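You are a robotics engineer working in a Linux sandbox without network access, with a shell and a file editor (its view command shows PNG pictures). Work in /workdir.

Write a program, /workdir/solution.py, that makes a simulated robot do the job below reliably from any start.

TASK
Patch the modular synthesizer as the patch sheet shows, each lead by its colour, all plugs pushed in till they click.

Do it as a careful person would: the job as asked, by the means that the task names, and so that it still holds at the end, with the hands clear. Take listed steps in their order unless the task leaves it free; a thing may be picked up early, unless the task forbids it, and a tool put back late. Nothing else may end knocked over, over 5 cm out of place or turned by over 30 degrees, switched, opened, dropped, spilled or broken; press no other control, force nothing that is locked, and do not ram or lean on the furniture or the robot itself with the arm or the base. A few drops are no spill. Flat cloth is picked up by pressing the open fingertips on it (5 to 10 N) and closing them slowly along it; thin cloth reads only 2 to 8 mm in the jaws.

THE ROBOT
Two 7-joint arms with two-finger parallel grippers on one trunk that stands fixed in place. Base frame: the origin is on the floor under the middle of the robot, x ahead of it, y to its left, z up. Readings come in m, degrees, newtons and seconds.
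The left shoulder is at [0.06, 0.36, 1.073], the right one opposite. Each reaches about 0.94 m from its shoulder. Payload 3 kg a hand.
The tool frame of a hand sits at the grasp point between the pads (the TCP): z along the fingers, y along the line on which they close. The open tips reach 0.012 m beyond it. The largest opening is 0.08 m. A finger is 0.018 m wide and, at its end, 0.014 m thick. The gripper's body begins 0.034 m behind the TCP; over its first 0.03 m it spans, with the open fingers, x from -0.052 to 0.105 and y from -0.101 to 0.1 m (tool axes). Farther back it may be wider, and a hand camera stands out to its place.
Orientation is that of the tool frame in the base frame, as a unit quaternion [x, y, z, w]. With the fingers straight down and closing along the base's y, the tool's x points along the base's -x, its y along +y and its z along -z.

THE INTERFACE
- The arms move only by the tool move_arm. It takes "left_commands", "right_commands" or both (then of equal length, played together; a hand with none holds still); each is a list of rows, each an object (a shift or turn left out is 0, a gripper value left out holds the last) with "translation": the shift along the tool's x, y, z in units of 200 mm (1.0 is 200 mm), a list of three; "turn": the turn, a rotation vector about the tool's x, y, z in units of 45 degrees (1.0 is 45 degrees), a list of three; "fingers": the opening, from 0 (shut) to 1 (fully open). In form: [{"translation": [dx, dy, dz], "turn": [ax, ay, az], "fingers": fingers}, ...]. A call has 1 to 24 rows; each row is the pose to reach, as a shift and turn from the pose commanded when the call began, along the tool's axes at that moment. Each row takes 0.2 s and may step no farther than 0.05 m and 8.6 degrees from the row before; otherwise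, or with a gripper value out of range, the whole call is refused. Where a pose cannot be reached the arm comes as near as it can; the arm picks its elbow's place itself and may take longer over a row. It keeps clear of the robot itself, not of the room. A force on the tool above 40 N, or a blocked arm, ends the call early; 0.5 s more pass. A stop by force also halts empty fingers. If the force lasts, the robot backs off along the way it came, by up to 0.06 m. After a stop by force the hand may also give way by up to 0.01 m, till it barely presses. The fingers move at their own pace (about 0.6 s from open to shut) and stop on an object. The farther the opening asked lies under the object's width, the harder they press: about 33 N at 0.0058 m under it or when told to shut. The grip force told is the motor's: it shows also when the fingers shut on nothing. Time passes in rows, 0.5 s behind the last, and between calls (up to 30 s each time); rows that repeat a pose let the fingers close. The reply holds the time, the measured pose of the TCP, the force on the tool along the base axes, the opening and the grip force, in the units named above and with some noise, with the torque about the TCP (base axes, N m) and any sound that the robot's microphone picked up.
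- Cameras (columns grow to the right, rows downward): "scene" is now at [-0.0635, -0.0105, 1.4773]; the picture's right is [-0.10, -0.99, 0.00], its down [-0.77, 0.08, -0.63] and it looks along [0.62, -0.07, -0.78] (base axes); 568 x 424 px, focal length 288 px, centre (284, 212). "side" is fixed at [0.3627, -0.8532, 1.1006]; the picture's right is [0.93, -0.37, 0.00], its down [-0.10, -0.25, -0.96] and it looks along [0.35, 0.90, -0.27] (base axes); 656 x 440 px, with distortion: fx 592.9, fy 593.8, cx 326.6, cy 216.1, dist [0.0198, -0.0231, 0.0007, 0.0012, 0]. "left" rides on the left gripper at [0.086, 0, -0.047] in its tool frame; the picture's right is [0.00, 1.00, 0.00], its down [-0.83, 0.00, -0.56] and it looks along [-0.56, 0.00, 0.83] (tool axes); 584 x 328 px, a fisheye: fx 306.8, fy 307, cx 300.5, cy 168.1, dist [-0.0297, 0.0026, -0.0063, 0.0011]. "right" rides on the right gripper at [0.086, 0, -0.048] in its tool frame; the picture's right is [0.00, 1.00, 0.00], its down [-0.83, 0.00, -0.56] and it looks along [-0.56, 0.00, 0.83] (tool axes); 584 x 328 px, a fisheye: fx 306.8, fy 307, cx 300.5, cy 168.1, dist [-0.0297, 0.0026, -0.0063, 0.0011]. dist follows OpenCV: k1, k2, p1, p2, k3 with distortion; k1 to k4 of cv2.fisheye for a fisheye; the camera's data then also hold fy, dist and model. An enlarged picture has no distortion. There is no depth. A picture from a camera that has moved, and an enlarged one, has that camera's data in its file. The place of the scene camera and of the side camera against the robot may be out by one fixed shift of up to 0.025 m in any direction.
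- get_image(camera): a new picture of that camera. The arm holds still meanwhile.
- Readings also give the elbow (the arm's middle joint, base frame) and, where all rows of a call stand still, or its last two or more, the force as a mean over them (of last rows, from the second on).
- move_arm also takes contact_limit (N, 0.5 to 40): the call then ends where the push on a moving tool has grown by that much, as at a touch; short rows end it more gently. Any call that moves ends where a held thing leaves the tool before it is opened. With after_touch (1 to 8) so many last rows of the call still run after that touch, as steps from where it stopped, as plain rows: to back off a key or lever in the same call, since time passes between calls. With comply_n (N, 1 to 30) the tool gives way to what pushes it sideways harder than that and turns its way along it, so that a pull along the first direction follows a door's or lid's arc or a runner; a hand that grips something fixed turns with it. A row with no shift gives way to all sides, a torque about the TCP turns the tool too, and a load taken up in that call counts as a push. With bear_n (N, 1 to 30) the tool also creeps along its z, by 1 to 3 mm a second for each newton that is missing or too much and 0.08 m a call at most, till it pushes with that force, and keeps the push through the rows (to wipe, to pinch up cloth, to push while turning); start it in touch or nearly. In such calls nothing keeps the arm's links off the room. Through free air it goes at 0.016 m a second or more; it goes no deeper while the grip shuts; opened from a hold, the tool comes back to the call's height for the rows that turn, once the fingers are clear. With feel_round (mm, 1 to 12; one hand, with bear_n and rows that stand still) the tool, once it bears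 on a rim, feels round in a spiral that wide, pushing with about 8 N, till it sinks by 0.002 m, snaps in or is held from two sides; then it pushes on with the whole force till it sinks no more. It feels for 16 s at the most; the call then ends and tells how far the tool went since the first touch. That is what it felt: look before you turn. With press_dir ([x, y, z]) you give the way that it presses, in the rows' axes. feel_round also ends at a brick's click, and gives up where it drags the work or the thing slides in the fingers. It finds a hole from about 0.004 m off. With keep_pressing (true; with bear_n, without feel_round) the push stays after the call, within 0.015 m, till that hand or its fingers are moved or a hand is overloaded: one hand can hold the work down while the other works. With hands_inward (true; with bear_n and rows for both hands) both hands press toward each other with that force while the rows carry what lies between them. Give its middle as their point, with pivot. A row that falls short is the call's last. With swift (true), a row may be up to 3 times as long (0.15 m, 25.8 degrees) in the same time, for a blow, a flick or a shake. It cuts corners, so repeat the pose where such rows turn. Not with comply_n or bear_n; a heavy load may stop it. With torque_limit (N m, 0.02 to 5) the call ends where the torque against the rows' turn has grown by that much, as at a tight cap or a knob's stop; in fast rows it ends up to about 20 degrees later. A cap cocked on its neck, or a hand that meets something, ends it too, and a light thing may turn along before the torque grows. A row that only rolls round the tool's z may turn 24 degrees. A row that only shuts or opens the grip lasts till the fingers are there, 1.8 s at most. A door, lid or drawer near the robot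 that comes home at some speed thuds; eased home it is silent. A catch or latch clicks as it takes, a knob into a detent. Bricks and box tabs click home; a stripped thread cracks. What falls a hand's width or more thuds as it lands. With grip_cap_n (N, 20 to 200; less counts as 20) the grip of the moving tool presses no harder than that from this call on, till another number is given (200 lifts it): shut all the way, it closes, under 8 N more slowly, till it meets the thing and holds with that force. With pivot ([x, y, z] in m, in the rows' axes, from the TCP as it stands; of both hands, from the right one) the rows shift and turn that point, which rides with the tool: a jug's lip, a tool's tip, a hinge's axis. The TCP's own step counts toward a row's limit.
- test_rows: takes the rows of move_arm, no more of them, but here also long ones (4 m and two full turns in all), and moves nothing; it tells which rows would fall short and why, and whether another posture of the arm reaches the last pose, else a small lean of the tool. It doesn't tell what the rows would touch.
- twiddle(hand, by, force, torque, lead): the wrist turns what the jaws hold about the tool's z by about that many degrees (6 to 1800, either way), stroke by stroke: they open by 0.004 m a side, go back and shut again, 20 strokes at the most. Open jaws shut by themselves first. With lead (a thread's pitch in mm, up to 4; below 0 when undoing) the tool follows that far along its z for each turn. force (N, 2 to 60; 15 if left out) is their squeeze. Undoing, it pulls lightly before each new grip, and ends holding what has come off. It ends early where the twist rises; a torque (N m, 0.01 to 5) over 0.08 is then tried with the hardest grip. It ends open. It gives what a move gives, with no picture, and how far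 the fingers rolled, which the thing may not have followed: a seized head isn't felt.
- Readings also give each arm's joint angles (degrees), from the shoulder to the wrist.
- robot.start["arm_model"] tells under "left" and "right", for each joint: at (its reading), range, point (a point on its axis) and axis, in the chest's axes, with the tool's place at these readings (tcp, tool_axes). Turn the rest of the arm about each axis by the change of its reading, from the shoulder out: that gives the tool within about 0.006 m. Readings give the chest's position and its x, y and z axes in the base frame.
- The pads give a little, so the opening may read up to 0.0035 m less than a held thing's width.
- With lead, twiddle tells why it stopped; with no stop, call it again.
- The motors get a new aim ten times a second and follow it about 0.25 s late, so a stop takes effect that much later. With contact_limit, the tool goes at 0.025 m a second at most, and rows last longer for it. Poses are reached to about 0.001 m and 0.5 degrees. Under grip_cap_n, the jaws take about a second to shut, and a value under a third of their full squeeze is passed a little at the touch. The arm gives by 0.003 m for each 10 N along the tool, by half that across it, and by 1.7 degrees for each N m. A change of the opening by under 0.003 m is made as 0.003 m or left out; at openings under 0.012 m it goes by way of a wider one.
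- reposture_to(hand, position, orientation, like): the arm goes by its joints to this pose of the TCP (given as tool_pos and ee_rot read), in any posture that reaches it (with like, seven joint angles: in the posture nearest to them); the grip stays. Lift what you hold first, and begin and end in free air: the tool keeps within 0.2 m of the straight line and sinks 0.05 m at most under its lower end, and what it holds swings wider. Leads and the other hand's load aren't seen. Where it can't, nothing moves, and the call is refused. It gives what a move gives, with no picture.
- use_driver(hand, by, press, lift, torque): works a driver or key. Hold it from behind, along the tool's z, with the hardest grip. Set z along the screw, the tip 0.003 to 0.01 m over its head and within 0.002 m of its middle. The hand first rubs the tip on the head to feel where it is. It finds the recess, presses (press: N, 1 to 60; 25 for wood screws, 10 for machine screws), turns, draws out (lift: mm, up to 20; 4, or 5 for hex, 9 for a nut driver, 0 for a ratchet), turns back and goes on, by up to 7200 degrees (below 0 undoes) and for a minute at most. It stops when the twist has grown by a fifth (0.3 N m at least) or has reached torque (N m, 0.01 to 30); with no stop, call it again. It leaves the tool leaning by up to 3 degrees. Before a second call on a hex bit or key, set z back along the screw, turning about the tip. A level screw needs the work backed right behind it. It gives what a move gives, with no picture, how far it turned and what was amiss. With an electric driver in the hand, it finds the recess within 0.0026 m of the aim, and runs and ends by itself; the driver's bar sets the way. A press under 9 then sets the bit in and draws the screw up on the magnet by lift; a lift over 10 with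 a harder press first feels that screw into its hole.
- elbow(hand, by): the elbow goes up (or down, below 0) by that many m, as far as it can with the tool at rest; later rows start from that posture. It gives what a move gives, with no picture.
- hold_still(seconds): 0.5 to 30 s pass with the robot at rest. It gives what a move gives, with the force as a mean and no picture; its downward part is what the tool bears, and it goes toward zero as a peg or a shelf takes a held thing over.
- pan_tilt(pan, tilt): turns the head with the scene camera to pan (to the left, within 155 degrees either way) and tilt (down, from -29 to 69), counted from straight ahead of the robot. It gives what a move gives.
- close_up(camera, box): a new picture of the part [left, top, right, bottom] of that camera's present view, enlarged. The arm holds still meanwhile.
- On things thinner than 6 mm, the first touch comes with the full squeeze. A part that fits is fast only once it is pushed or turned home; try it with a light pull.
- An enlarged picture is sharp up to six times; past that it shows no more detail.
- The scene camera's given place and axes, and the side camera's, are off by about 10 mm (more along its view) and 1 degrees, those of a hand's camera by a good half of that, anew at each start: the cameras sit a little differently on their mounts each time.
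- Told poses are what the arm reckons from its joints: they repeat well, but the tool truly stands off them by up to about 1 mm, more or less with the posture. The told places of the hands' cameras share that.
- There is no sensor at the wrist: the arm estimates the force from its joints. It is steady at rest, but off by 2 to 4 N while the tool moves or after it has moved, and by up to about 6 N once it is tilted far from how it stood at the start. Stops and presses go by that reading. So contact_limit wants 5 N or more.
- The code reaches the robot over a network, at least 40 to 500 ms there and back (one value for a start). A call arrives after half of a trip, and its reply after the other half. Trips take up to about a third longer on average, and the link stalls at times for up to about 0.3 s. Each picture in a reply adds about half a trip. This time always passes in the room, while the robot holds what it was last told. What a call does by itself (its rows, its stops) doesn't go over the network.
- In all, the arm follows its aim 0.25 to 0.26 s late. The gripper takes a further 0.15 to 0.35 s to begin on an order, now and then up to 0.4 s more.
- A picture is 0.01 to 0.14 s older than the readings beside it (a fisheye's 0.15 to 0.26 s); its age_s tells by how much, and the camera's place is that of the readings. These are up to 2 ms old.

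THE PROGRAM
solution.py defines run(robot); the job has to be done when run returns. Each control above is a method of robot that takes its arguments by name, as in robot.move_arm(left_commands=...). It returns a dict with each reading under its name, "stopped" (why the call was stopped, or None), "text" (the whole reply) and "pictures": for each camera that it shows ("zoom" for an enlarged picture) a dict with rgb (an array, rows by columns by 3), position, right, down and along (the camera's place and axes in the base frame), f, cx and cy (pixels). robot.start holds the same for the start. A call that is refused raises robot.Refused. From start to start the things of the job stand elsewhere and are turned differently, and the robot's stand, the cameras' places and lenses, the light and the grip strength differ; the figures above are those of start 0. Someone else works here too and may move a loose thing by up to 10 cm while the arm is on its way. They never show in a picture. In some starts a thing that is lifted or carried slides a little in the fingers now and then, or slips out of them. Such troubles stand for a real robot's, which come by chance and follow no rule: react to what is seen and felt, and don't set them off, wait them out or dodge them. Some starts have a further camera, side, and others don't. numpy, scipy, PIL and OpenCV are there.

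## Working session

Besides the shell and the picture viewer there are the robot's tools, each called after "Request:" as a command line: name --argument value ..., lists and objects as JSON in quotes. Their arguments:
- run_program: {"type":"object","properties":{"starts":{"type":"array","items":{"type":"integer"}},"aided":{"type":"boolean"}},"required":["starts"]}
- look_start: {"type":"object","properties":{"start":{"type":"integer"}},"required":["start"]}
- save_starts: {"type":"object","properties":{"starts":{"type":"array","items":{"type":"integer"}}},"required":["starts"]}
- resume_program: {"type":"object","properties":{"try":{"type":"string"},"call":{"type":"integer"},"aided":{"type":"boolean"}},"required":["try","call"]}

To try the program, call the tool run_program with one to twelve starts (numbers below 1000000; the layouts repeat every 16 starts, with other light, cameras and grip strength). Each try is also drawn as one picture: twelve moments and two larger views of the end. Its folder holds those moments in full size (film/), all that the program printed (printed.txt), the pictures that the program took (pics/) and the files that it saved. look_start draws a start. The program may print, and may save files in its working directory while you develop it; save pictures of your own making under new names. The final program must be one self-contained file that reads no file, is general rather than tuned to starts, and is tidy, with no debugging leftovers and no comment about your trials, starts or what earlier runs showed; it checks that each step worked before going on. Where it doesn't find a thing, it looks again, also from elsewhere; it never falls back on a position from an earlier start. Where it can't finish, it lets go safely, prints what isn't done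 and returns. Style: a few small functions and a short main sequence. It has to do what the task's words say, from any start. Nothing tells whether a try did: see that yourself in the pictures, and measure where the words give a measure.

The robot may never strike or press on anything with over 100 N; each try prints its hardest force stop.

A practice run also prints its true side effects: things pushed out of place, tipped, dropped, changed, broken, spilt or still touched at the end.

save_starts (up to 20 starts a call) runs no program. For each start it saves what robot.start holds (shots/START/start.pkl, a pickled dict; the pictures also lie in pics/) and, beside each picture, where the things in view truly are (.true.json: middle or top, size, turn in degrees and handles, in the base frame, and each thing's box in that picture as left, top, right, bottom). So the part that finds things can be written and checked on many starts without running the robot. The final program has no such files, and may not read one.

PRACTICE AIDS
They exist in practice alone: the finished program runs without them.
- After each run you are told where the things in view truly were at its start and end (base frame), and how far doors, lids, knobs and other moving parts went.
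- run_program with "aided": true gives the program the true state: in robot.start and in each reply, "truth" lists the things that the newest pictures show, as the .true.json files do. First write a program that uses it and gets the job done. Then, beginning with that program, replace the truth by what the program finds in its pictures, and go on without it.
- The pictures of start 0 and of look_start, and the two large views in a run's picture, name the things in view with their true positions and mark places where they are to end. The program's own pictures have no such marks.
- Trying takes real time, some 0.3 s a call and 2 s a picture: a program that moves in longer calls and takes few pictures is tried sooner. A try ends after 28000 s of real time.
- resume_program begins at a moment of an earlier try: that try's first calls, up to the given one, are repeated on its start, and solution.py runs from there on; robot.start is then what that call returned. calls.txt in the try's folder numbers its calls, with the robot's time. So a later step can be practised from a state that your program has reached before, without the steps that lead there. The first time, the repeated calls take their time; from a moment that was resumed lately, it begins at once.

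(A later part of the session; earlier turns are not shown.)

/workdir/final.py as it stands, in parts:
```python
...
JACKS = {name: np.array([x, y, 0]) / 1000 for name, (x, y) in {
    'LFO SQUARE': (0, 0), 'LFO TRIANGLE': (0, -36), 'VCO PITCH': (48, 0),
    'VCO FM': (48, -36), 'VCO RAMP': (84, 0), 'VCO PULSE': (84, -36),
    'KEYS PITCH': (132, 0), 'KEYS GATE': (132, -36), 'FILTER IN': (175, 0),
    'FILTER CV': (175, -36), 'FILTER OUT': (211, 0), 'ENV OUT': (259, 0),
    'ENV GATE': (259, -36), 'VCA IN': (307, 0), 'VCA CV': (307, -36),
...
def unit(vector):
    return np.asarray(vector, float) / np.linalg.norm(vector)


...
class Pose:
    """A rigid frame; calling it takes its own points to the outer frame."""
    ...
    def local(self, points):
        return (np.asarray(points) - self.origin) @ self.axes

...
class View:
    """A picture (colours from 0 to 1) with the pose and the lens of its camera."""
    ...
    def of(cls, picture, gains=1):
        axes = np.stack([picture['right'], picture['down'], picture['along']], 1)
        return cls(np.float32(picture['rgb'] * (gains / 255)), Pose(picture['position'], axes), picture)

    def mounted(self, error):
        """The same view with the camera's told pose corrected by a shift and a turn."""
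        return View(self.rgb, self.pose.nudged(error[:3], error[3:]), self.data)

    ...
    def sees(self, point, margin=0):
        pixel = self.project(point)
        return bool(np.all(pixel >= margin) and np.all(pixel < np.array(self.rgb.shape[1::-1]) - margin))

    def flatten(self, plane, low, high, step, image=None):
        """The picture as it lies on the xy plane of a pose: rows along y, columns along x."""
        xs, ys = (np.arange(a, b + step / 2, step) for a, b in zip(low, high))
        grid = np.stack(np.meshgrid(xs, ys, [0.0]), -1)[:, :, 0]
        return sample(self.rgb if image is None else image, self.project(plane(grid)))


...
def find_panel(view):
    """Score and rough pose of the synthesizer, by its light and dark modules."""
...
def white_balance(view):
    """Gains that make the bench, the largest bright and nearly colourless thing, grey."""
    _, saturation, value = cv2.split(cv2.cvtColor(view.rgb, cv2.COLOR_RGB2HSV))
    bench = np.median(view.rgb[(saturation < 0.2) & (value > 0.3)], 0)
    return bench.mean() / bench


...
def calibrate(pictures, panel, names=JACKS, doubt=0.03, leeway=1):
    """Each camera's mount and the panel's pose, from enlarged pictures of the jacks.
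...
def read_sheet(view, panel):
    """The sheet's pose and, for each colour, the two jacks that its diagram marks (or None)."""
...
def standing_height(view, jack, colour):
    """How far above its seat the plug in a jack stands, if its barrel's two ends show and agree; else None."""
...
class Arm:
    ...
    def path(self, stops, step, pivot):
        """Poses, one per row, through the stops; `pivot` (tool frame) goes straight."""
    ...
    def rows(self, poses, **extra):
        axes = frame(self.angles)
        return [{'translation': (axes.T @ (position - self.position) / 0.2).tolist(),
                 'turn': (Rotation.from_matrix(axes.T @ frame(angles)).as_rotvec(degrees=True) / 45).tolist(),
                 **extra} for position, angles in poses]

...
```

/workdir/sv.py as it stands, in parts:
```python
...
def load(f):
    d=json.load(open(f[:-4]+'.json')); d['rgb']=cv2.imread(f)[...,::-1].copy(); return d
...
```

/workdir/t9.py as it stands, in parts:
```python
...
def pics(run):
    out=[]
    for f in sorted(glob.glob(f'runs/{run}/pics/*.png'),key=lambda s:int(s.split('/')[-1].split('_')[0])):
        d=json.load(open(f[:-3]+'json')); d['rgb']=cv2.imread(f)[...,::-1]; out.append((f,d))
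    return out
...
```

Request:
run_program --starts '[140,141,142,143,144,145,146,147,148,149,150,153]'

```text
start 140: the program ran to its end; ended at 1641 s after 814 calls; force stops 0; side effects: none; picture: runs/042_start140/film.png
truly, at the start (base frame, m): yellow patch lead middle [0.745, 0.433, 0.744]; yellow plug middle [0.734, 0.339, 0.746], turned 41.0 degrees; yellow plug middle [0.693, 0.35, 0.745], turned -41.0 degrees; green patch lead middle [0.721, -0.383, 0.744]; green plug middle [0.701, -0.289, 0.746], turned -130.0 degrees; green plug middle [0.744, -0.29, 0.745], turned 170.0 degrees; red patch lead middle [0.79, 0.461, 0.744]; red plug middle [0.818, 0.364, 0.745], turned -165.0 degrees; red plug middle [0.778, 0.372, 0.745], turned -159.0 degrees; blue patch lead middle [0.603, 0.395, 0.743]; blue plug middle [0.624, 0.302, 0.745], turned -141.0 degrees; blue plug middle [0.58, 0.302, 0.745], turned -41.0 degrees; orange patch lead middle [0.689, -0.373, 0.743]; orange plug middle [0.612, -0.316, 0.745], turned 177.0 degrees; orange plug middle [0.645, -0.287, 0.745], turned -178.0 degrees; purple patch lead middle [0.596, 0.013, 0.743]
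truly, at the end (base frame, m): yellow patch lead middle [0.814, 0.122, 0.826]; yellow plug middle [0.781, 0.188, 0.804], turned 146.0 degrees; yellow plug middle [0.771, 0.104, 0.804], turned -156.0 degrees; green patch lead middle [0.774, 0.036, 0.853]; green plug middle [0.721, -0.018, 0.804], turned -160.0 degrees; green plug middle [0.736, 0.109, 0.803], turned -68.0 degrees; red patch lead middle [0.815, 0.117, 0.851]; red plug middle [0.767, 0.062, 0.803], turned -170.0 degrees; red plug middle [0.778, 0.152, 0.804], turned 17.0 degrees; blue patch lead middle [0.78, 0.146, 0.846]; blue plug middle [0.751, 0.24, 0.804], turned -32.0 degrees; blue plug middle [0.731, 0.066, 0.804], turned -160.0 degrees; orange patch lead middle [0.802, -0.021, 0.828]; orange plug middle [0.762, 0.026, 0.804], turned -9.0 degrees; orange plug middle [0.751, -0.069, 0.804], turned -27.0 degrees; purple patch lead middle [0.786, -0.063, 0.837]
All plugs are in.

start 141: the program ran to its end; ended at 1390 s after 740 calls; force stops 0; side effects: none; picture: runs/042_start141/film.png
truly, at the start (base frame, m): yellow patch lead middle [0.715, 0.458, 0.743]; yellow plug middle [0.71, 0.362, 0.745], turned -56.0 degrees; yellow plug middle [0.668, 0.375, 0.745], turned -156.0 degrees; green patch lead middle [0.71, -0.336, 0.743]; green plug middle [0.679, -0.245, 0.745], turned 46.0 degrees; green plug middle [0.723, -0.241, 0.745], turned 146.0 degrees; red patch lead middle [0.866, 0.43, 0.743]; red plug middle [0.837, 0.339, 0.745], turned -171.0 degrees; red plug middle [0.799, 0.362, 0.745], turned -171.0 degrees; blue patch lead middle [0.642, 0.403, 0.743]; blue plug middle [0.637, 0.308, 0.745], turned -156.0 degrees; blue plug middle [0.595, 0.32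, 0.745], turned -56.0 degrees; orange patch lead middle [0.538, -0.304, 0.743]; orange plug middle [0.558, -0.21, 0.745], turned 115.0 degrees; orange plug middle [0.597, -0.229, 0.745], turned 15.0 degrees; purple patch lead middle [0.641, 0.058, 0.743]
truly, at the end (base frame, m): yellow patch lead middle [0.825, 0.14, 0.834]; yellow plug middle [0.783, 0.188, 0.804], turned 15.0 degrees; yellow plug middle [0.774, 0.105, 0.804], turned -1.0 degrees; green patch lead middle [0.78, 0.035, 0.849]; green plug middle [0.724, -0.018, 0.804], turned 19.0 degrees; green plug middle [0.738, 0.109, 0.804], turned -68.0 degrees; red patch lead middle [0.818, 0.105, 0.843]; red plug middle [0.769, 0.062, 0.804], turned -173.0 degrees; red plug middle [0.779, 0.152, 0.804], turned 15.0 degrees; blue patch lead middle [0.785, 0.149, 0.847]; blue plug middle [0.733, 0.066, 0.804], turned 34.0 degrees; blue plug middle [0.752, 0.24, 0.804], turned -32.0 degrees; orange patch lead middle [0.808, -0.022, 0.832]; orange plug middle [0.765, 0.026, 0.804], turned -9.0 degrees; orange plug middle [0.755, -0.069, 0.804], turned -31.0 degrees; purple patch lead middle [0.791, -0.048, 0.844]
All plugs are in.

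start 142: the program ran to its end; ended at 1203 s after 762 calls; force stops 0; side effects: none; picture: runs/042_start142/film.png
truly, at the start (base frame, m): yellow patch lead middle [0.596, 0.18, 0.744]; yellow plug middle [0.592, 0.084, 0.745], turned -165.0 degrees; yellow plug middle [0.55, 0.097, 0.745], turned -166.0 degrees; green patch lead middle [0.633, -0.364, 0.743]; green plug middle [0.606, -0.272, 0.745], turned 43.0 degrees; green plug middle [0.65, -0.269, 0.745], turned 143.0 degrees; red patch lead middle [0.781, 0.35, 0.743]; red plug middle [0.804, 0.257, 0.745], turned -139.0 degrees; red plug middle [0.76, 0.256, 0.745], turned -139.0 degrees; blue patch lead middle [0.599, 0.282, 0.743]; blue plug middle [0.638, 0.194, 0.745], turned -30.0 degrees; blue plug middle [0.594, 0.186, 0.745], turned -46.0 degrees; orange patch lead middle [0.582, -0.431, 0.743]; orange plug middle [0.548, -0.342, 0.745], turned 147.0 degrees; orange plug middle [0.592, -0.336, 0.745], turned 47.0 degrees; purple patch lead middle [0.614, -0.09, 0.743]
truly, at the end (base frame, m): yellow patch lead middle [0.824, 0.028, 0.837]; yellow plug middle [0.778, 0.079, 0.804], turned 22.0 degrees; yellow plug middle [0.776, -0.005, 0.804], turned -17.0 degrees; green patch lead middle [0.752, -0.055, 0.825]; green plug middle [0.737, -0.131, 0.804], turned 23.0 degrees; green plug middle [0.74, -0.004, 0.804], turned -90.0 degrees; red patch lead middle [0.755, 0.012, 0.817]; red plug middle [0.775, -0.048, 0.804], turned -176.0 degrees; red plug middle [0.777, 0.043, 0.804], turned 24.0 degrees; blue patch lead middle [0.784, 0.042, 0.846]; blue plug middle [0.739, -0.047, 0.804], turned 26.0 degrees; blue plug middle [0.743, 0.128, 0.804], turned -24.0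 degrees; orange patch lead middle [0.817, -0.133, 0.849]; orange plug middle [0.772, -0.18, 0.804], turned -27.0 degrees; orange plug middle [0.774, -0.084, 0.804], turned 173.0 degrees; purple patch lead middle [0.801, -0.148, 0.819]
All plugs are in.

start 143: the program ran to its end; ended at 1520 s after 849 calls; force stops 0; side effects: none; picture: runs/042_start143/film.png
truly, at the start (base frame, m): yellow patch lead middle [0.736, 0.454, 0.743]; yellow plug middle [0.727, 0.358, 0.745], turned -59.0 degrees; yellow plug middle [0.686, 0.372, 0.745], turned -158.0 degrees; green patch lead middle [0.596, -0.222, 0.743]; green plug middle [0.593, -0.126, 0.745], turned 32.0 degrees; green plug middle [0.636, -0.135, 0.745], turned 129.0 degrees; red patch lead middle [0.842, 0.41, 0.743]; red plug middle [0.845, 0.315, 0.745], turned -151.0 degrees; red plug middle [0.802, 0.323, 0.745], turned -151.0 degrees; blue patch lead middle [0.644, 0.364, 0.743]; blue plug middle [0.669, 0.272, 0.745], turned -138.0 degrees; blue plug middle [0.625, 0.271, 0.745], turned -39.0 degrees; orange patch lead middle [0.551, -0.324, 0.743]; orange plug middle [0.546, -0.228, 0.745], turned 29.0 degrees; orange plug middle [0.589, -0.237, 0.746], turned -100.0 degrees; purple patch lead middle [0.559, -0.053, 0.743]
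truly, at the end (base frame, m): yellow patch lead middle [0.804, 0.111, 0.828]; yellow plug middle [0.761, 0.176, 0.804], turned -25.0 degrees; yellow plug middle [0.766, 0.092, 0.804], turned -177.0 degrees; green patch lead middle [0.783, 0.023, 0.848]; green plug middle [0.737, -0.037, 0.804], turned 28.0 degrees; green plug middle [0.73, 0.09, 0.804], turned -82.0 degrees; red patch lead middle [0.81, 0.099, 0.836]; red plug middle [0.768, 0.049, 0.804], turned -169.0 degrees; red plug middle [0.763, 0.14, 0.804], turned 26.0 degrees; blue patch lead middle [0.769, 0.139, 0.843]; blue plug middle [0.732, 0.047, 0.803], turned 89.0 degrees; blue plug middle [0.723, 0.222, 0.804], turned -23.0 degrees; orange patch lead middle [0.812, -0.018, 0.822]; orange plug middle [0.77, 0.013, 0.803], turned -179.0 degrees; orange plug middle [0.776, -0.083, 0.804], turned 37.0 degrees; purple patch lead middle [0.801, -0.047, 0.818]
All plugs are in.

start 144: the program ran to its end; ended at 1339 s after 738 calls; force stops 0; side effects: none; picture: runs/042_start144/film.png
truly, at the start (base frame, m): yellow patch lead middle [0.679, 0.228, 0.743]; yellow plug middle [0.656, 0.135, 0.745], turned -68.0 degrees; yellow plug middle [0.617, 0.155, 0.745], turned -167.0 degrees; green patch lead middle [0.573, -0.277, 0.743]; green plug middle [0.593, -0.183, 0.745], turned 15.0 degrees; green plug middle [0.633, -0.202, 0.745], turned 5.0 degrees; red patch lead middle [0.886, 0.368, 0.743]; red plug middle [0.891, 0.272, 0.745], turned -150.0 degrees; red plug middle [0.847, 0.28, 0.745], turned -150.0 degrees; blue patch lead middle [0.638, 0.398, 0.743]; blue plug middle [0.67, 0.308, 0.745], turned -134.0 degrees; blue plug middle [0.626, 0.303, 0.745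], turned -34.0 degrees; orange patch lead middle [0.663, -0.365, 0.743]; orange plug middle [0.606, -0.288, 0.745], turned 62.0 degrees; orange plug middle [0.645, -0.27, 0.745], turned 64.0 degrees; purple patch lead middle [0.635, -0.101, 0.743]
truly, at the end (base frame, m): yellow patch lead middle [0.832, 0.102, 0.848]; yellow plug middle [0.793, 0.053, 0.804], turned -148.0 degrees; yellow plug middle [0.786, 0.137, 0.804], turned 29.0 degrees; green patch lead middle [0.809, -0.007, 0.848]; green plug middle [0.757, 0.05, 0.803], turned 171.0 degrees; green plug middle [0.768, -0.077, 0.804], turned 30.0 degrees; red patch lead middle [0.836, 0.044, 0.82]; red plug middle [0.796, 0.01, 0.804], turned 10.0 degrees; red plug middle [0.789, 0.101, 0.804], turned -17.0 degrees; blue patch lead middle [0.793, 0.098, 0.844]; blue plug middle [0.761, 0.007, 0.804], turned 80.0 degrees; blue plug middle [0.746, 0.182, 0.804], turned -22.0 degrees; orange patch lead middle [0.845, -0.066, 0.824]; orange plug middle [0.799, -0.026, 0.804], turned 67.0 degrees; orange plug middle [0.807, -0.121, 0.804], turned -15.0 degrees; purple patch lead middle [0.836, -0.08, 0.833]
All plugs are in.

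start 145: the program ran to its end; ended at 1214 s after 733 calls; force stops 0; side effects: none; picture: runs/042_start145/film.png
truly, at the start (base frame, m): yellow patch lead middle [0.651, 0.321, 0.743]; yellow plug middle [0.636, 0.226, 0.745], turned -63.0 degrees; yellow plug middle [0.595, 0.243, 0.745], turned -162.0 degrees; green patch lead middle [0.644, -0.185, 0.745]; green plug middle [0.572, -0.116, 0.745], turned 180.0 degrees; green plug middle [0.614, -0.103, 0.745], turned 161.0 degrees; red patch lead middle [0.888, 0.413, 0.743]; red plug middle [0.866, 0.32, 0.745], turned -167.0 degrees; red plug middle [0.827, 0.34, 0.745], turned -167.0 degrees; blue patch lead middle [0.588, 0.455, 0.743]; blue plug middle [0.609, 0.362, 0.745], turned -141.0 degrees; blue plug middle [0.565, 0.362, 0.745], turned -41.0 degrees; orange patch lead middle [0.582, -0.303, 0.743]; orange plug middle [0.61, -0.211, 0.745], turned 110.0 degrees; orange plug middle [0.648, -0.233, 0.745], turned -8.0 degrees; purple patch lead middle [0.651, 0.054, 0.743]
truly, at the end (base frame, m): yellow patch lead middle [0.823, 0.131, 0.848]; yellow plug middle [0.776, 0.089, 0.804], turned -161.0 degrees; yellow plug middle [0.781, 0.173, 0.804], turned 19.0 degrees; green patch lead middle [0.784, 0.031, 0.854]; green plug middle [0.732, -0.035, 0.804], turned 21.0 degrees; green plug middle [0.74, 0.091, 0.804], turned -37.0 degrees; red patch lead middle [0.818, 0.074, 0.821]; red plug middle [0.773, 0.046, 0.804], turned 2.0 degrees; red plug middle [0.779, 0.137, 0.804], turned -26.0 degrees; blue patch lead middle [0.781, 0.131, 0.851]; blue plug middle [0.748, 0.223, 0.804], turned -30.0 degrees; blue plug middle [0.738, 0.048, 0.804], turned 177.0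 degrees; orange patch lead middle [0.813, -0.035, 0.858]; orange plug middle [0.771, 0.01, 0.804], turned -177.0 degrees; orange plug middle [0.765, -0.086, 0.804], turned 16.0 degrees; purple patch lead middle [0.783, -0.043, 0.818]
All plugs are in.

start 146: the program ran to its end; ended at 1307 s after 791 calls; force stops 0; side effects: none; picture: runs/042_start146/film.png
truly, at the start (base frame, m): yellow patch lead middle [0.635, 0.443, 0.743]; yellow plug middle [0.674, 0.356, 0.745], turned -95.0 degrees; yellow plug middle [0.631, 0.347, 0.745], turned -129.0 degrees; green patch lead middle [0.749, -0.244, 0.743]; green plug middle [0.739, -0.148, 0.745], turned 33.0 degrees; green plug middle [0.783, -0.154, 0.745], turned 133.0 degrees; red patch lead middle [0.758, 0.528, 0.743]; red plug middle [0.799, 0.442, 0.745], turned -128.0 degrees; red plug middle [0.756, 0.432, 0.745], turned -128.0 degrees; blue patch lead middle [0.668, 0.532, 0.743]; blue plug middle [0.691, 0.439, 0.745], turned -139.0 degrees; blue plug middle [0.646, 0.439, 0.746], turned 90.0 degrees; orange patch lead middle [0.678, -0.24, 0.743]; orange plug middle [0.632, -0.155, 0.745], turned 155.0 degrees; orange plug middle [0.674, -0.144, 0.745], turned 55.0 degrees; purple patch lead middle [0.629, 0.175, 0.743]
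truly, at the end (base frame, m): yellow patch lead middle [0.792, 0.266, 0.858]; yellow plug middle [0.786, 0.191, 0.804], turned -156.0 degrees; yellow plug middle [0.79, 0.275, 0.804], turned 25.0 degrees; green patch lead middle [0.741, 0.104, 0.818]; green plug middle [0.744, 0.066, 0.804], turned -27.0 degrees; green plug middle [0.75, 0.193, 0.804], turned 177.0 degrees; red patch lead middle [0.829, 0.178, 0.821]; red plug middle [0.784, 0.148, 0.804], turned -2.0 degrees; red plug middle [0.788, 0.239, 0.804], turned -26.0 degrees; blue patch lead middle [0.784, 0.229, 0.852]; blue plug middle [0.756, 0.325, 0.804], turned -26.0 degrees; blue plug middle [0.748, 0.15, 0.804], turned -179.0 degrees; orange patch lead middle [0.766, 0.037, 0.814]; orange plug middle [0.782, 0.112, 0.804], turned -10.0 degrees; orange plug middle [0.778, 0.016, 0.804], turned -27.0 degrees; purple patch lead middle [0.766, 0.019, 0.821]
All plugs are in.

start 147: the program ran to its end; ended at 1430 s after 726 calls; force stops 0; side effects: none; picture: runs/042_start147/film.png
truly, at the start (base frame, m): yellow patch lead middle [0.638, 0.265, 0.743]; yellow plug middle [0.63, 0.172, 0.745], turned -49.0 degrees; yellow plug middle [0.587, 0.182, 0.745], turned -156.0 degrees; green patch lead middle [0.613, -0.315, 0.743]; green plug middle [0.611, -0.218, 0.745], turned 28.0 degrees; green plug middle [0.654, -0.228, 0.745], turned 128.0 degrees; red patch lead middle [0.787, 0.37, 0.743]; red plug middle [0.791, 0.275, 0.745], turned -151.0 degrees; red plug middle [0.748, 0.283, 0.745], turned -151.0 degrees; blue patch lead middle [0.629, 0.36, 0.743]; blue plug middle [0.606, 0.267, 0.745], turned -68.0 degrees; blue plug middle [0.567, 0.288, 0.745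], turned -68.0 degrees; orange patch lead middle [0.673, -0.414, 0.743]; orange plug middle [0.647, -0.322, 0.745], turned 142.0 degrees; orange plug middle [0.691, -0.32, 0.745], turned 43.0 degrees; purple patch lead middle [0.526, -0.023, 0.743]
truly, at the end (base frame, m): yellow patch lead middle [0.807, 0.095, 0.847]; yellow plug middle [0.76, 0.053, 0.804], turned -156.0 degrees; yellow plug middle [0.763, 0.137, 0.804], turned 22.0 degrees; green patch lead middle [0.769, -0.009, 0.845]; green plug middle [0.724, 0.055, 0.804], turned 112.0 degrees; green plug middle [0.72, -0.072, 0.804], turned 23.0 degrees; red patch lead middle [0.802, 0.04, 0.82]; red plug middle [0.758, 0.01, 0.804], turned 4.0 degrees; red plug middle [0.761, 0.101, 0.804], turned -24.0 degrees; blue patch lead middle [0.764, 0.098, 0.849]; blue plug middle [0.728, 0.187, 0.804], turned -27.0 degrees; blue plug middle [0.723, 0.012, 0.804], turned -178.0 degrees; orange patch lead middle [0.795, -0.062, 0.821]; orange plug middle [0.757, -0.025, 0.805], turned -162.0 degrees; orange plug middle [0.754, -0.122, 0.804], turned 21.0 degrees; purple patch lead middle [0.783, -0.089, 0.818]
All plugs are in.

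start 148: the program ran to its end; ended at 1235 s after 736 calls; force stops 0; side effects: none; picture: runs/042_start148/film.png
truly, at the start (base frame, m): yellow patch lead middle [0.714, 0.351, 0.743]; yellow plug middle [0.719, 0.255, 0.745], turned -51.0 degrees; yellow plug middle [0.675, 0.263, 0.745], turned -150.0 degrees; green patch lead middle [0.57, -0.333, 0.744]; green plug middle [0.6, -0.242, 0.745], turned 4.0 degrees; green plug middle [0.637, -0.266, 0.745], turned 3.0 degrees; red patch lead middle [0.823, 0.316, 0.743]; red plug middle [0.849, 0.224, 0.745], turned -137.0 degrees; red plug middle [0.805, 0.222, 0.745], turned -137.0 degrees; blue patch lead middle [0.566, 0.244, 0.743]; blue plug middle [0.584, 0.151, 0.745], turned -142.0 degrees; blue plug middle [0.54, 0.153, 0.745], turned -43.0 degrees; orange patch lead middle [0.596, -0.437, 0.743]; orange plug middle [0.584, -0.341, 0.745], turned 113.0 degrees; orange plug middle [0.628, -0.346, 0.745], turned 33.0 degrees; purple patch lead middle [0.638, -0.178, 0.743]
truly, at the end (base frame, m): yellow patch lead middle [0.831, 0.01, 0.824]; yellow plug middle [0.787, 0.064, 0.804], turned -24.0 degrees; yellow plug middle [0.785, -0.02, 0.804], turned 175.0 degrees; green patch lead middle [0.796, -0.076, 0.832]; green plug middle [0.746, -0.146, 0.804], turned 24.0 degrees; green plug middle [0.749, -0.019, 0.803], turned -20.0 degrees; red patch lead middle [0.764, -0.002, 0.818]; red plug middle [0.784, -0.063, 0.804], turned -177.0 degrees; red plug middle [0.787, 0.028, 0.804], turned 23.0 degrees; blue patch lead middle [0.79, 0.024, 0.849]; blue plug middle [0.753, 0.113, 0.804], turned -28.0 degrees; blue plug middle [0.749, -0.062, 0.804], turned -120.0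 degrees; orange patch lead middle [0.822, -0.138, 0.817]; orange plug middle [0.783, -0.099, 0.804], turned -180.0 degrees; orange plug middle [0.781, -0.195, 0.804], turned 20.0 degrees; purple patch lead middle [0.811, -0.16, 0.822]
All plugs are in.

start 149: the program ran to its end; ended at 1198 s after 732 calls; force stops 0; side effects: none; picture: runs/042_start149/film.png
truly, at the start (base frame, m): yellow patch lead middle [0.674, 0.384, 0.743]; yellow plug middle [0.723, 0.302, 0.745], turned -22.0 degrees; yellow plug middle [0.681, 0.289, 0.745], turned -122.0 degrees; green patch lead middle [0.75, -0.395, 0.743]; green plug middle [0.679, -0.331, 0.745], turned 75.0 degrees; green plug middle [0.715, -0.306, 0.745], turned 175.0 degrees; red patch lead middle [0.853, 0.4, 0.743]; red plug middle [0.861, 0.305, 0.745], turned -149.0 degrees; red plug middle [0.817, 0.311, 0.745], turned -148.0 degrees; blue patch lead middle [0.549, 0.313, 0.743]; blue plug middle [0.622, 0.252, 0.745], turned -103.0 degrees; blue plug middle [0.587, 0.225, 0.745], turned -3.0 degrees; orange patch lead middle [0.586, -0.301, 0.743]; orange plug middle [0.583, -0.205, 0.745], turned 135.0 degrees; orange plug middle [0.626, -0.214, 0.745], turned 29.0 degrees; purple patch lead middle [0.594, -0.121, 0.743]
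truly, at the end (base frame, m): yellow patch lead middle [0.785, 0.068, 0.825]; yellow plug middle [0.75, 0.048, 0.804], turned 11.0 degrees; yellow plug middle [0.739, 0.131, 0.804], turned -20.0 degrees; green patch lead middle [0.769, -0.01, 0.847]; green plug middle [0.715, 0.043, 0.804], turned 147.0 degrees; green plug middle [0.731, -0.083, 0.804], turned 35.0 degrees; red patch lead middle [0.79, 0.048, 0.832]; red plug middle [0.756, 0.005, 0.804], turned -167.0 degrees; red plug middle [0.744, 0.096, 0.804], turned 31.0 degrees; blue patch lead middle [0.751, 0.091, 0.841]; blue plug middle [0.72, 0.001, 0.804], turned 36.0 degrees; blue plug middle [0.697, 0.174, 0.804], turned -17.0 degrees; orange patch lead middle [0.807, -0.064, 0.829]; orange plug middle [0.773, -0.125, 0.804], turned -13.0 degrees; orange plug middle [0.76, -0.03, 0.804], turned -178.0 degrees; purple patch lead middle [0.796, -0.088, 0.82]
All plugs are in.

start 150: the program ran to its end; ended at 1694 s after 921 calls; force stops 0; side effects: none; picture: runs/042_start150/film.png
truly, at the start (base frame, m): yellow patch lead middle [0.686, 0.356, 0.743]; yellow plug middle [0.734, 0.273, 0.745], turned -23.0 degrees; yellow plug middle [0.692, 0.261, 0.745], turned -123.0 degrees; green patch lead middle [0.738, -0.486, 0.756]; green plug middle [0.686, -0.406, 0.746], turned 27.0 degrees; green plug middle [0.734, -0.394, 0.747], turned 5.0 degrees; red patch lead middle [0.901, 0.316, 0.743]; red plug middle [0.885, 0.222, 0.745], turned -163.0 degrees; red plug middle [0.844, 0.239, 0.745], turned -163.0 degrees; blue patch lead middle [0.597, 0.281, 0.743]; blue plug middle [0.651, 0.202, 0.745], turned -119.0 degrees; blue plug middle [0.609, 0.186, 0.745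], turned -19.0 degrees; orange patch lead middle [0.621, -0.338, 0.743]; orange plug middle [0.591, -0.247, 0.745], turned 50.0 degrees; orange plug middle [0.635, -0.243, 0.745], turned 45.0 degrees; purple patch lead middle [0.59, -0.177, 0.743]
truly, at the end (base frame, m): yellow patch lead middle [0.773, 0.034, 0.826]; yellow plug middle [0.778, -0.011, 0.804], turned 129.0 degrees; yellow plug middle [0.783, 0.073, 0.804], turned -31.0 degrees; green patch lead middle [0.75, -0.094, 0.832]; green plug middle [0.742, -0.01, 0.804], turned -19.0 degrees; green plug middle [0.735, -0.136, 0.804], turned -160.0 degrees; red patch lead middle [0.83, -0.019, 0.841]; red plug middle [0.776, -0.054, 0.803], turned -5.0 degrees; red plug middle [0.781, 0.037, 0.804], turned -22.0 degrees; blue patch lead middle [0.788, 0.035, 0.842]; blue plug middle [0.74, -0.052, 0.803], turned 20.0 degrees; blue plug middle [0.75, 0.123, 0.803], turned -27.0 degrees; orange patch lead middle [0.814, -0.133, 0.831]; orange plug middle [0.768, -0.186, 0.804], turned -24.0 degrees; orange plug middle [0.774, -0.09, 0.804], turned 151.0 degrees; purple patch lead middle [0.745, -0.152, 0.819]
All plugs are in.

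start 153: the program ran to its end; ended at 1452 s after 772 calls; force stops 0; side effects: none; picture: runs/042_start153/film.png
truly, at the start (base frame, m): yellow patch lead middle [0.713, 0.365, 0.743]; yellow plug middle [0.69, 0.272, 0.745], turned -68.0 degrees; yellow plug middle [0.651, 0.292, 0.745], turned -171.0 degrees; green patch lead middle [0.637, -0.193, 0.743]; green plug middle [0.576, -0.119, 0.745], turned 67.0 degrees; green plug middle [0.615, -0.1, 0.745], turned 171.0 degrees; red patch lead middle [0.795, 0.474, 0.743]; red plug middle [0.842, 0.391, 0.745], turned -124.0 degrees; red plug middle [0.799, 0.378, 0.745], turned -124.0 degrees; blue patch lead middle [0.682, 0.455, 0.743]; blue plug middle [0.714, 0.364, 0.746], turned 96.0 degrees; blue plug middle [0.67, 0.36, 0.745], turned -12.0 degrees; orange patch lead middle [0.687, -0.294, 0.743]; orange plug middle [0.614, -0.231, 0.745], turned 177.0 degrees; orange plug middle [0.651, -0.207, 0.746], turned -61.0 degrees; purple patch lead middle [0.704, -0.039, 0.743]
truly, at the end (base frame, m): yellow patch lead middle [0.84, 0.155, 0.825]; yellow plug middle [0.793, 0.128, 0.804], turned 4.0 degrees; yellow plug middle [0.792, 0.212, 0.804], turned -19.0 degrees; green patch lead middle [0.805, 0.066, 0.845]; green plug middle [0.758, 0.127, 0.804], turned 114.0 degrees; green plug middle [0.76, 0.0, 0.803], turned 27.0 degrees; red patch lead middle [0.837, 0.117, 0.82]; red plug middle [0.794, 0.085, 0.804], turned 7.0 degrees; red plug middle [0.793, 0.176, 0.804], turned -21.0 degrees; blue patch lead middle [0.797, 0.172, 0.844]; blue plug middle [0.755, 0.26, 0.804], turned -22.0 degrees; blue plug middle [0.758, 0.085, 0.804], turned -166.0 degrees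; orange patch lead middle [0.77, -0.021, 0.821]; orange plug middle [0.795, 0.049, 0.804], turned -3.0 degrees; orange plug middle [0.796, -0.047, 0.804], turned -29.0 degrees; purple patch lead middle [0.825, -0.012, 0.821]
All plugs are in.
```

```bash
cd /workdir && cat > fv.py <<'E'
# final views of debug-free runs: heights of all plugs, crops of chosen jacks -> v/m.png
import sys,glob,os,json,cv2,numpy as np,sv
S=sv.S
def files(run):
    fs=sorted(glob.glob(f'runs/{run}/pics/*.png'),key=lambda f:int(os.path.basename(f).split('_')[0])); return [f for f in fs if '/000_' not in f]
kind=lambda f:f.split('_')[-1][:-4]
def survey(fs):
    gains=[1,1]; found=[]
    for k in (0,2):
        h=int(kind(fs[k])=='right'); gains[h]=S.white_balance(S.View.of(sv.load(fs[k]),1)); found.append(S.find_panel(S.View.of(sv.load(fs[k+1]),gains[h])))
    i=4; pics=[]; sheets=[]
    for h in (0,1):
        sheets.append(S.View.of(sv.load(fs[i]),gains[h])); i+=1
        while kind(fs[i])=='zoom': pics.append((h,S.View.of(sv.load(fs[i]),gains[h]))); i+=1
    mounts,pose,counts,errors=S.calibrate(pics,max(found,key=lambda t:t[0])[1])
    return gains,mounts,pose,S.read_sheet(sheets[0].mounted(mounts[0]),pose)[1]
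names=sys.argv[2].split(','); rows=[]
for d in sorted(glob.glob('runs/'+sys.argv[1])):
    run=d[5:]; fs=files(run); gains,mounts,panel,patch=survey(fs)
    col={n:c for c in patch for n in patch[c]}; H={n:[] for n in col}; crops={n:[] for n in names}
    ahead=panel.local([0.62,0,0])[0]
    for f in fs[::-1]:
        data=sv.load(f)
        if kind(f)!='zoom': break
        p,a=panel.local(data['position']),panel.axes.T@data['along']; t=(0.008-p[2])/a[2]
        if not 0.2<t<0.26: break
        x=(p+t*a)[0]-0.02; h=int(min((j[0] for j in S.JACKS.values()),key=lambda v:abs(v-x))>ahead)
        v=S.View.of(data,gains[h]).mounted(mounts[h])
        for n in col:
            j=panel(S.JACKS[n])
            if v.sees(j,40):
                s=S.standing_height(v,j,col[n])
                if s is not None: H[n].append(round(float(s)*1000,1))
                if n in crops:
                    toward=S.unit((v.pose.origin-j)*[1,1,0]); pl=S.Pose(j,np.c_[np.cross(S.UP,toward),S.UP,toward])
                    crops[n].append((s is None,v.flatten(pl,[-0.013,-0.01],[0.013,0.032],0.0002)[::-1]))
    print(run,'max',max(np.median(h) for h in H.values() if h),{n:h for n,h in H.items() if not h or max(h)>1.0})
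    row=np.hstack([min(crops[n],key=lambda c:c[0])[1] for n in names]); row=np.ascontiguousarray(np.uint8(np.clip(row,0,1)*255)[...,::-1])
    cv2.putText(row,run[9:],(2,14),0,0.5,(0,255,255),1); rows.append(np.pad(row,((0,4),(0,8),(0,0))))
k=min(3,len(rows)); rows+=[rows[0]*0]*(-len(rows)%k)
cv2.imwrite('v/m.png',np.vstack([np.hstack(rows[i:i+k]) for i in range(0,len(rows),k)]))
E
python3 fv.py '042_*' 'ENV OUT,VCA CV,VCA OUT,MAIN IN'
```

```text
042_start140 max 0.6 {}
042_start141 max 0.7 {}
042_start142 max 0.2 {}
042_start143 max 0.7 {'KEYS PITCH': [-0.6, 1.8]}
042_start144 max -0.30000000000000004 {}
042_start145 max 0.0 {}
042_start146 max 0.2 {}
042_start147 max 0.4 {}
042_start148 max 0.2 {}
042_start149 max 0.2 {}
042_start150 max 0.2 {'VCO RAMP': [], 'VCA CV': []}
042_start153 max 0.6 {}
```

View /workdir/v/m.png

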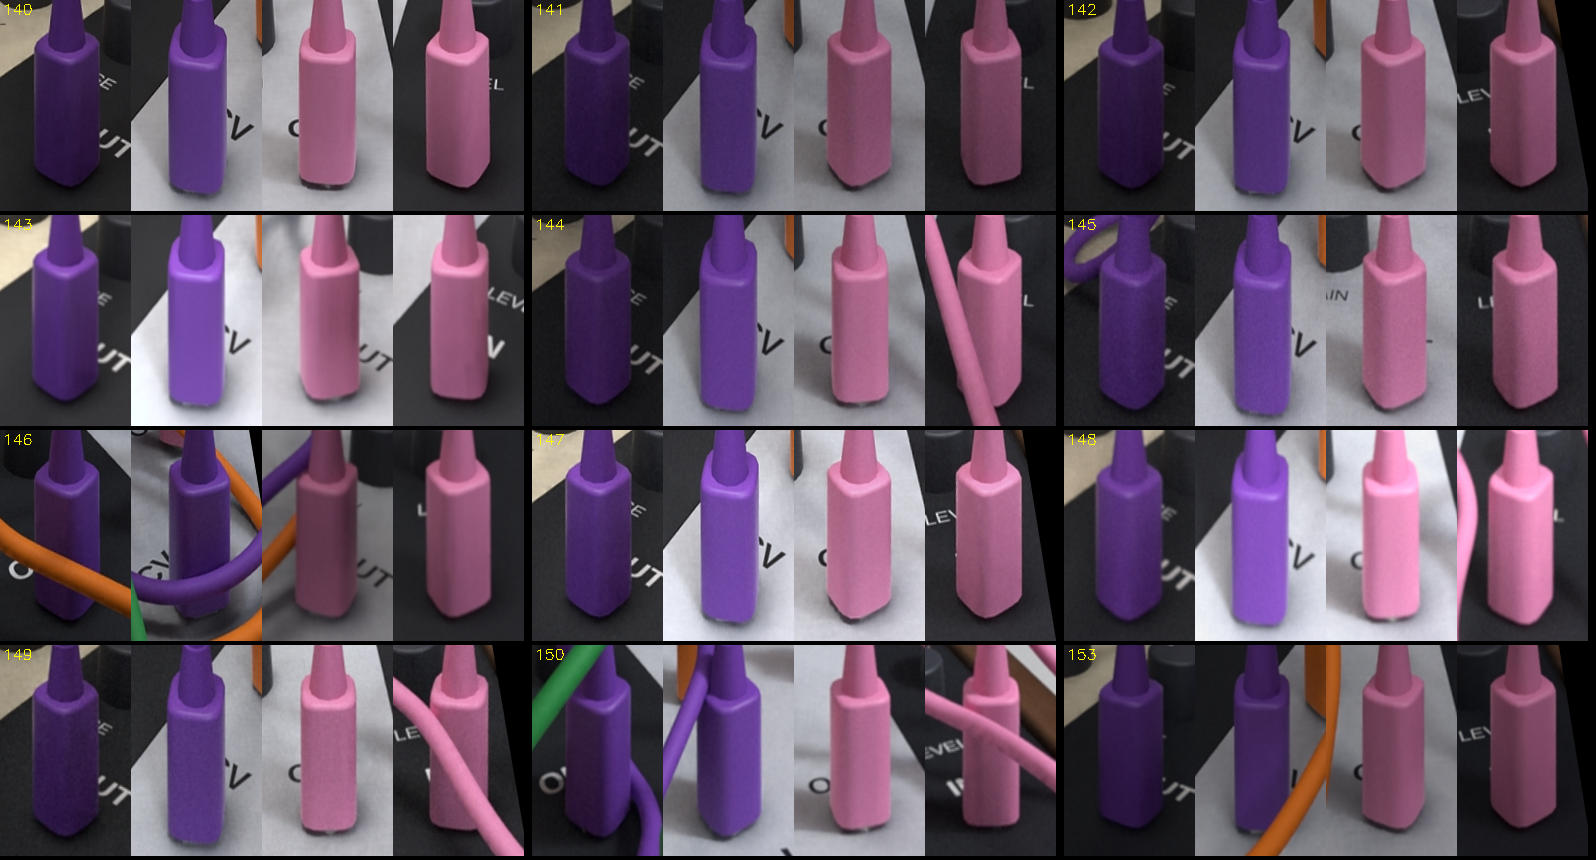

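```bash
cd /workdir && cmp solution.py final.py && echo same && wc -l solution.py && python3 -m py_compile solution.py && ls -d */ | head -30 && python3 fv.py 042_start147 'FILTER OUT,VCA IN'
```

```text
same
1324 solution.py
__pycache__/
p/
p_015/
p_019/
p_020/
p_028/
p_030/
p_036/
p_039/
p_042/
p_twirl/
pics/
runs/
shots/
start0/
v/
042_start147 max 0.4 {}
```

View /workdir/v/m.png

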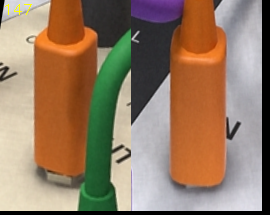

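```bash
cd /workdir && ls runs | tail -14; ls runs/042_start147; cat runs/042_start147/printed.txt | tail -20; cat fv.py; wc -l runs/042_start*/calls.txt
```

```text
040_start134
041_start134
042_start140
042_start141
042_start142
042_start143
042_start144
042_start145
042_start146
042_start147
042_start148
042_start149
042_start150
042_start153
calls.txt
film
film.png
pics
printed.txt
solution.py
All plugs are in.
# final views of debug-free runs: heights of all plugs, crops of chosen jacks -> v/m.png
import sys,glob,os,json,cv2,numpy as np,sv
S=sv.S
def files(run):
    fs=sorted(glob.glob(f'runs/{run}/pics/*.png'),key=lambda f:int(os.path.basename(f).split('_')[0])); return [f for f in fs if '/000_' not in f]
kind=lambda f:f.split('_')[-1][:-4]
def survey(fs):
    gains=[1,1]; found=[]
    for k in (0,2):
        h=int(kind(fs[k])=='right'); gains[h]=S.white_balance(S.View.of(sv.load(fs[k]),1)); found.append(S.find_panel(S.View.of(sv.load(fs[k+1]),gains[h])))
    i=4; pics=[]; sheets=[]
    for h in (0,1):
        sheets.append(S.View.of(sv.load(fs[i]),gains[h])); i+=1
        while kind(fs[i])=='zoom': pics.append((h,S.View.of(sv.load(fs[i]),gains[h]))); i+=1
    mounts,pose,counts,errors=S.calibrate(pics,max(found,key=lambda t:t[0])[1])
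    return gains,mounts,pose,S.read_sheet(sheets[0].mounted(mounts[0]),pose)[1]
names=sys.argv[2].split(','); rows=[]
for d in sorted(glob.glob('runs/'+sys.argv[1])):
    run=d[5:]; fs=files(run); gains,mounts,panel,patch=survey(fs)
    col={n:c for c in patch for n in patch[c]}; H={n:[] for n in col}; crops={n:[] for n in names}
    ahead=panel.local([0.62,0,0])[0]
    for f in fs[::-1]:
        data=sv.load(f)
        if kind(f)!='zoom': break
        p,a=panel.local(data['position']),panel.axes.T@data['along']; t=(0.008-p[2])/a[2]
        if not 0.2<t<0.26: break
        x=(p+t*a)[0]-0.02; h=int(min((j[0] for j in S.JACKS.values()),key=lambda v:abs(v-x))>ahead)
        v=S.View.of(data,gains[h]).mounted(mounts[h])
        for n in col:
            j=panel(S.JACKS[n])
            if v.sees(j,40):
                s=S.standing_height(v,j,col[n])
                if s is not None: H[n].append(round(float(s)*1000,1))
                if n in crops:
                    toward=S.unit((v.pose.origin-j)*[1,1,0]); pl=S.Pose(j,np.c_[np.cross(S.UP,toward),S.UP,toward])
                    crops[n].append((s is None,v.flatten(pl,[-0.013,-0.01],[0.013,0.032],0.0002)[::-1]))
    print(run,'max',max(np.median(h) for h in H.values() if h),{n:h for n,h in H.items() if not h or max(h)>1.0})
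    row=np.hstack([min(crops[n],key=lambda c:c[0])[1] for n in names]); row=np.ascontiguousarray(np.uint8(np.clip(row,0,1)*255)[...,::-1])
    cv2.putText(row,run[9:],(2,14),0,0.5,(0,255,255),1); rows.append(np.pad(row,((0,4),(0,8),(0,0))))
k=min(3,len(rows)); rows+=[rows[0]*0]*(-len(rows)%k)
cv2.imwrite('v/m.png',np.vstack([np.hstack(rows[i:i+k]) for i in range(0,len(rows),k)]))
   814 runs/042_start140/calls.txt
   740 runs/042_start141/calls.txt
   762 runs/042_start142/calls.txt
   849 runs/042_start143/calls.txt
   738 runs/042_start144/calls.txt
   733 runs/042_start145/calls.txt
   791 runs/042_start146/calls.txt
   726 runs/042_start147/calls.txt
   736 runs/042_start148/calls.txt
   732 runs/042_start149/calls.txt
   921 runs/042_start150/calls.txt
   772 runs/042_start153/calls.txt
  9314 total
```

```bash
cd /workdir && head -5 runs/042_start147/calls.txt | cut -c1-300; echo ...; for d in runs/042_start*; do echo $d $(grep -ci click $d/calls.txt); done; grep -n "bear_n\|feel_round" runs/042_start147/calls.txt | cut -c1-260 | head -60
```

```text
1 1.5 s move_arm
2 1.9 s get_image
3 2.5 s get_image
4 4.9 s move_arm
5 5.3 s get_image
...
runs/042_start140 0
runs/042_start141 0
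runs/042_start142 0
runs/042_start143 0
runs/042_start144 0
runs/042_start145 0
runs/042_start146 0
runs/042_start147 0
runs/042_start148 0
runs/042_start149 0
runs/042_start150 0
runs/042_start153 0
```

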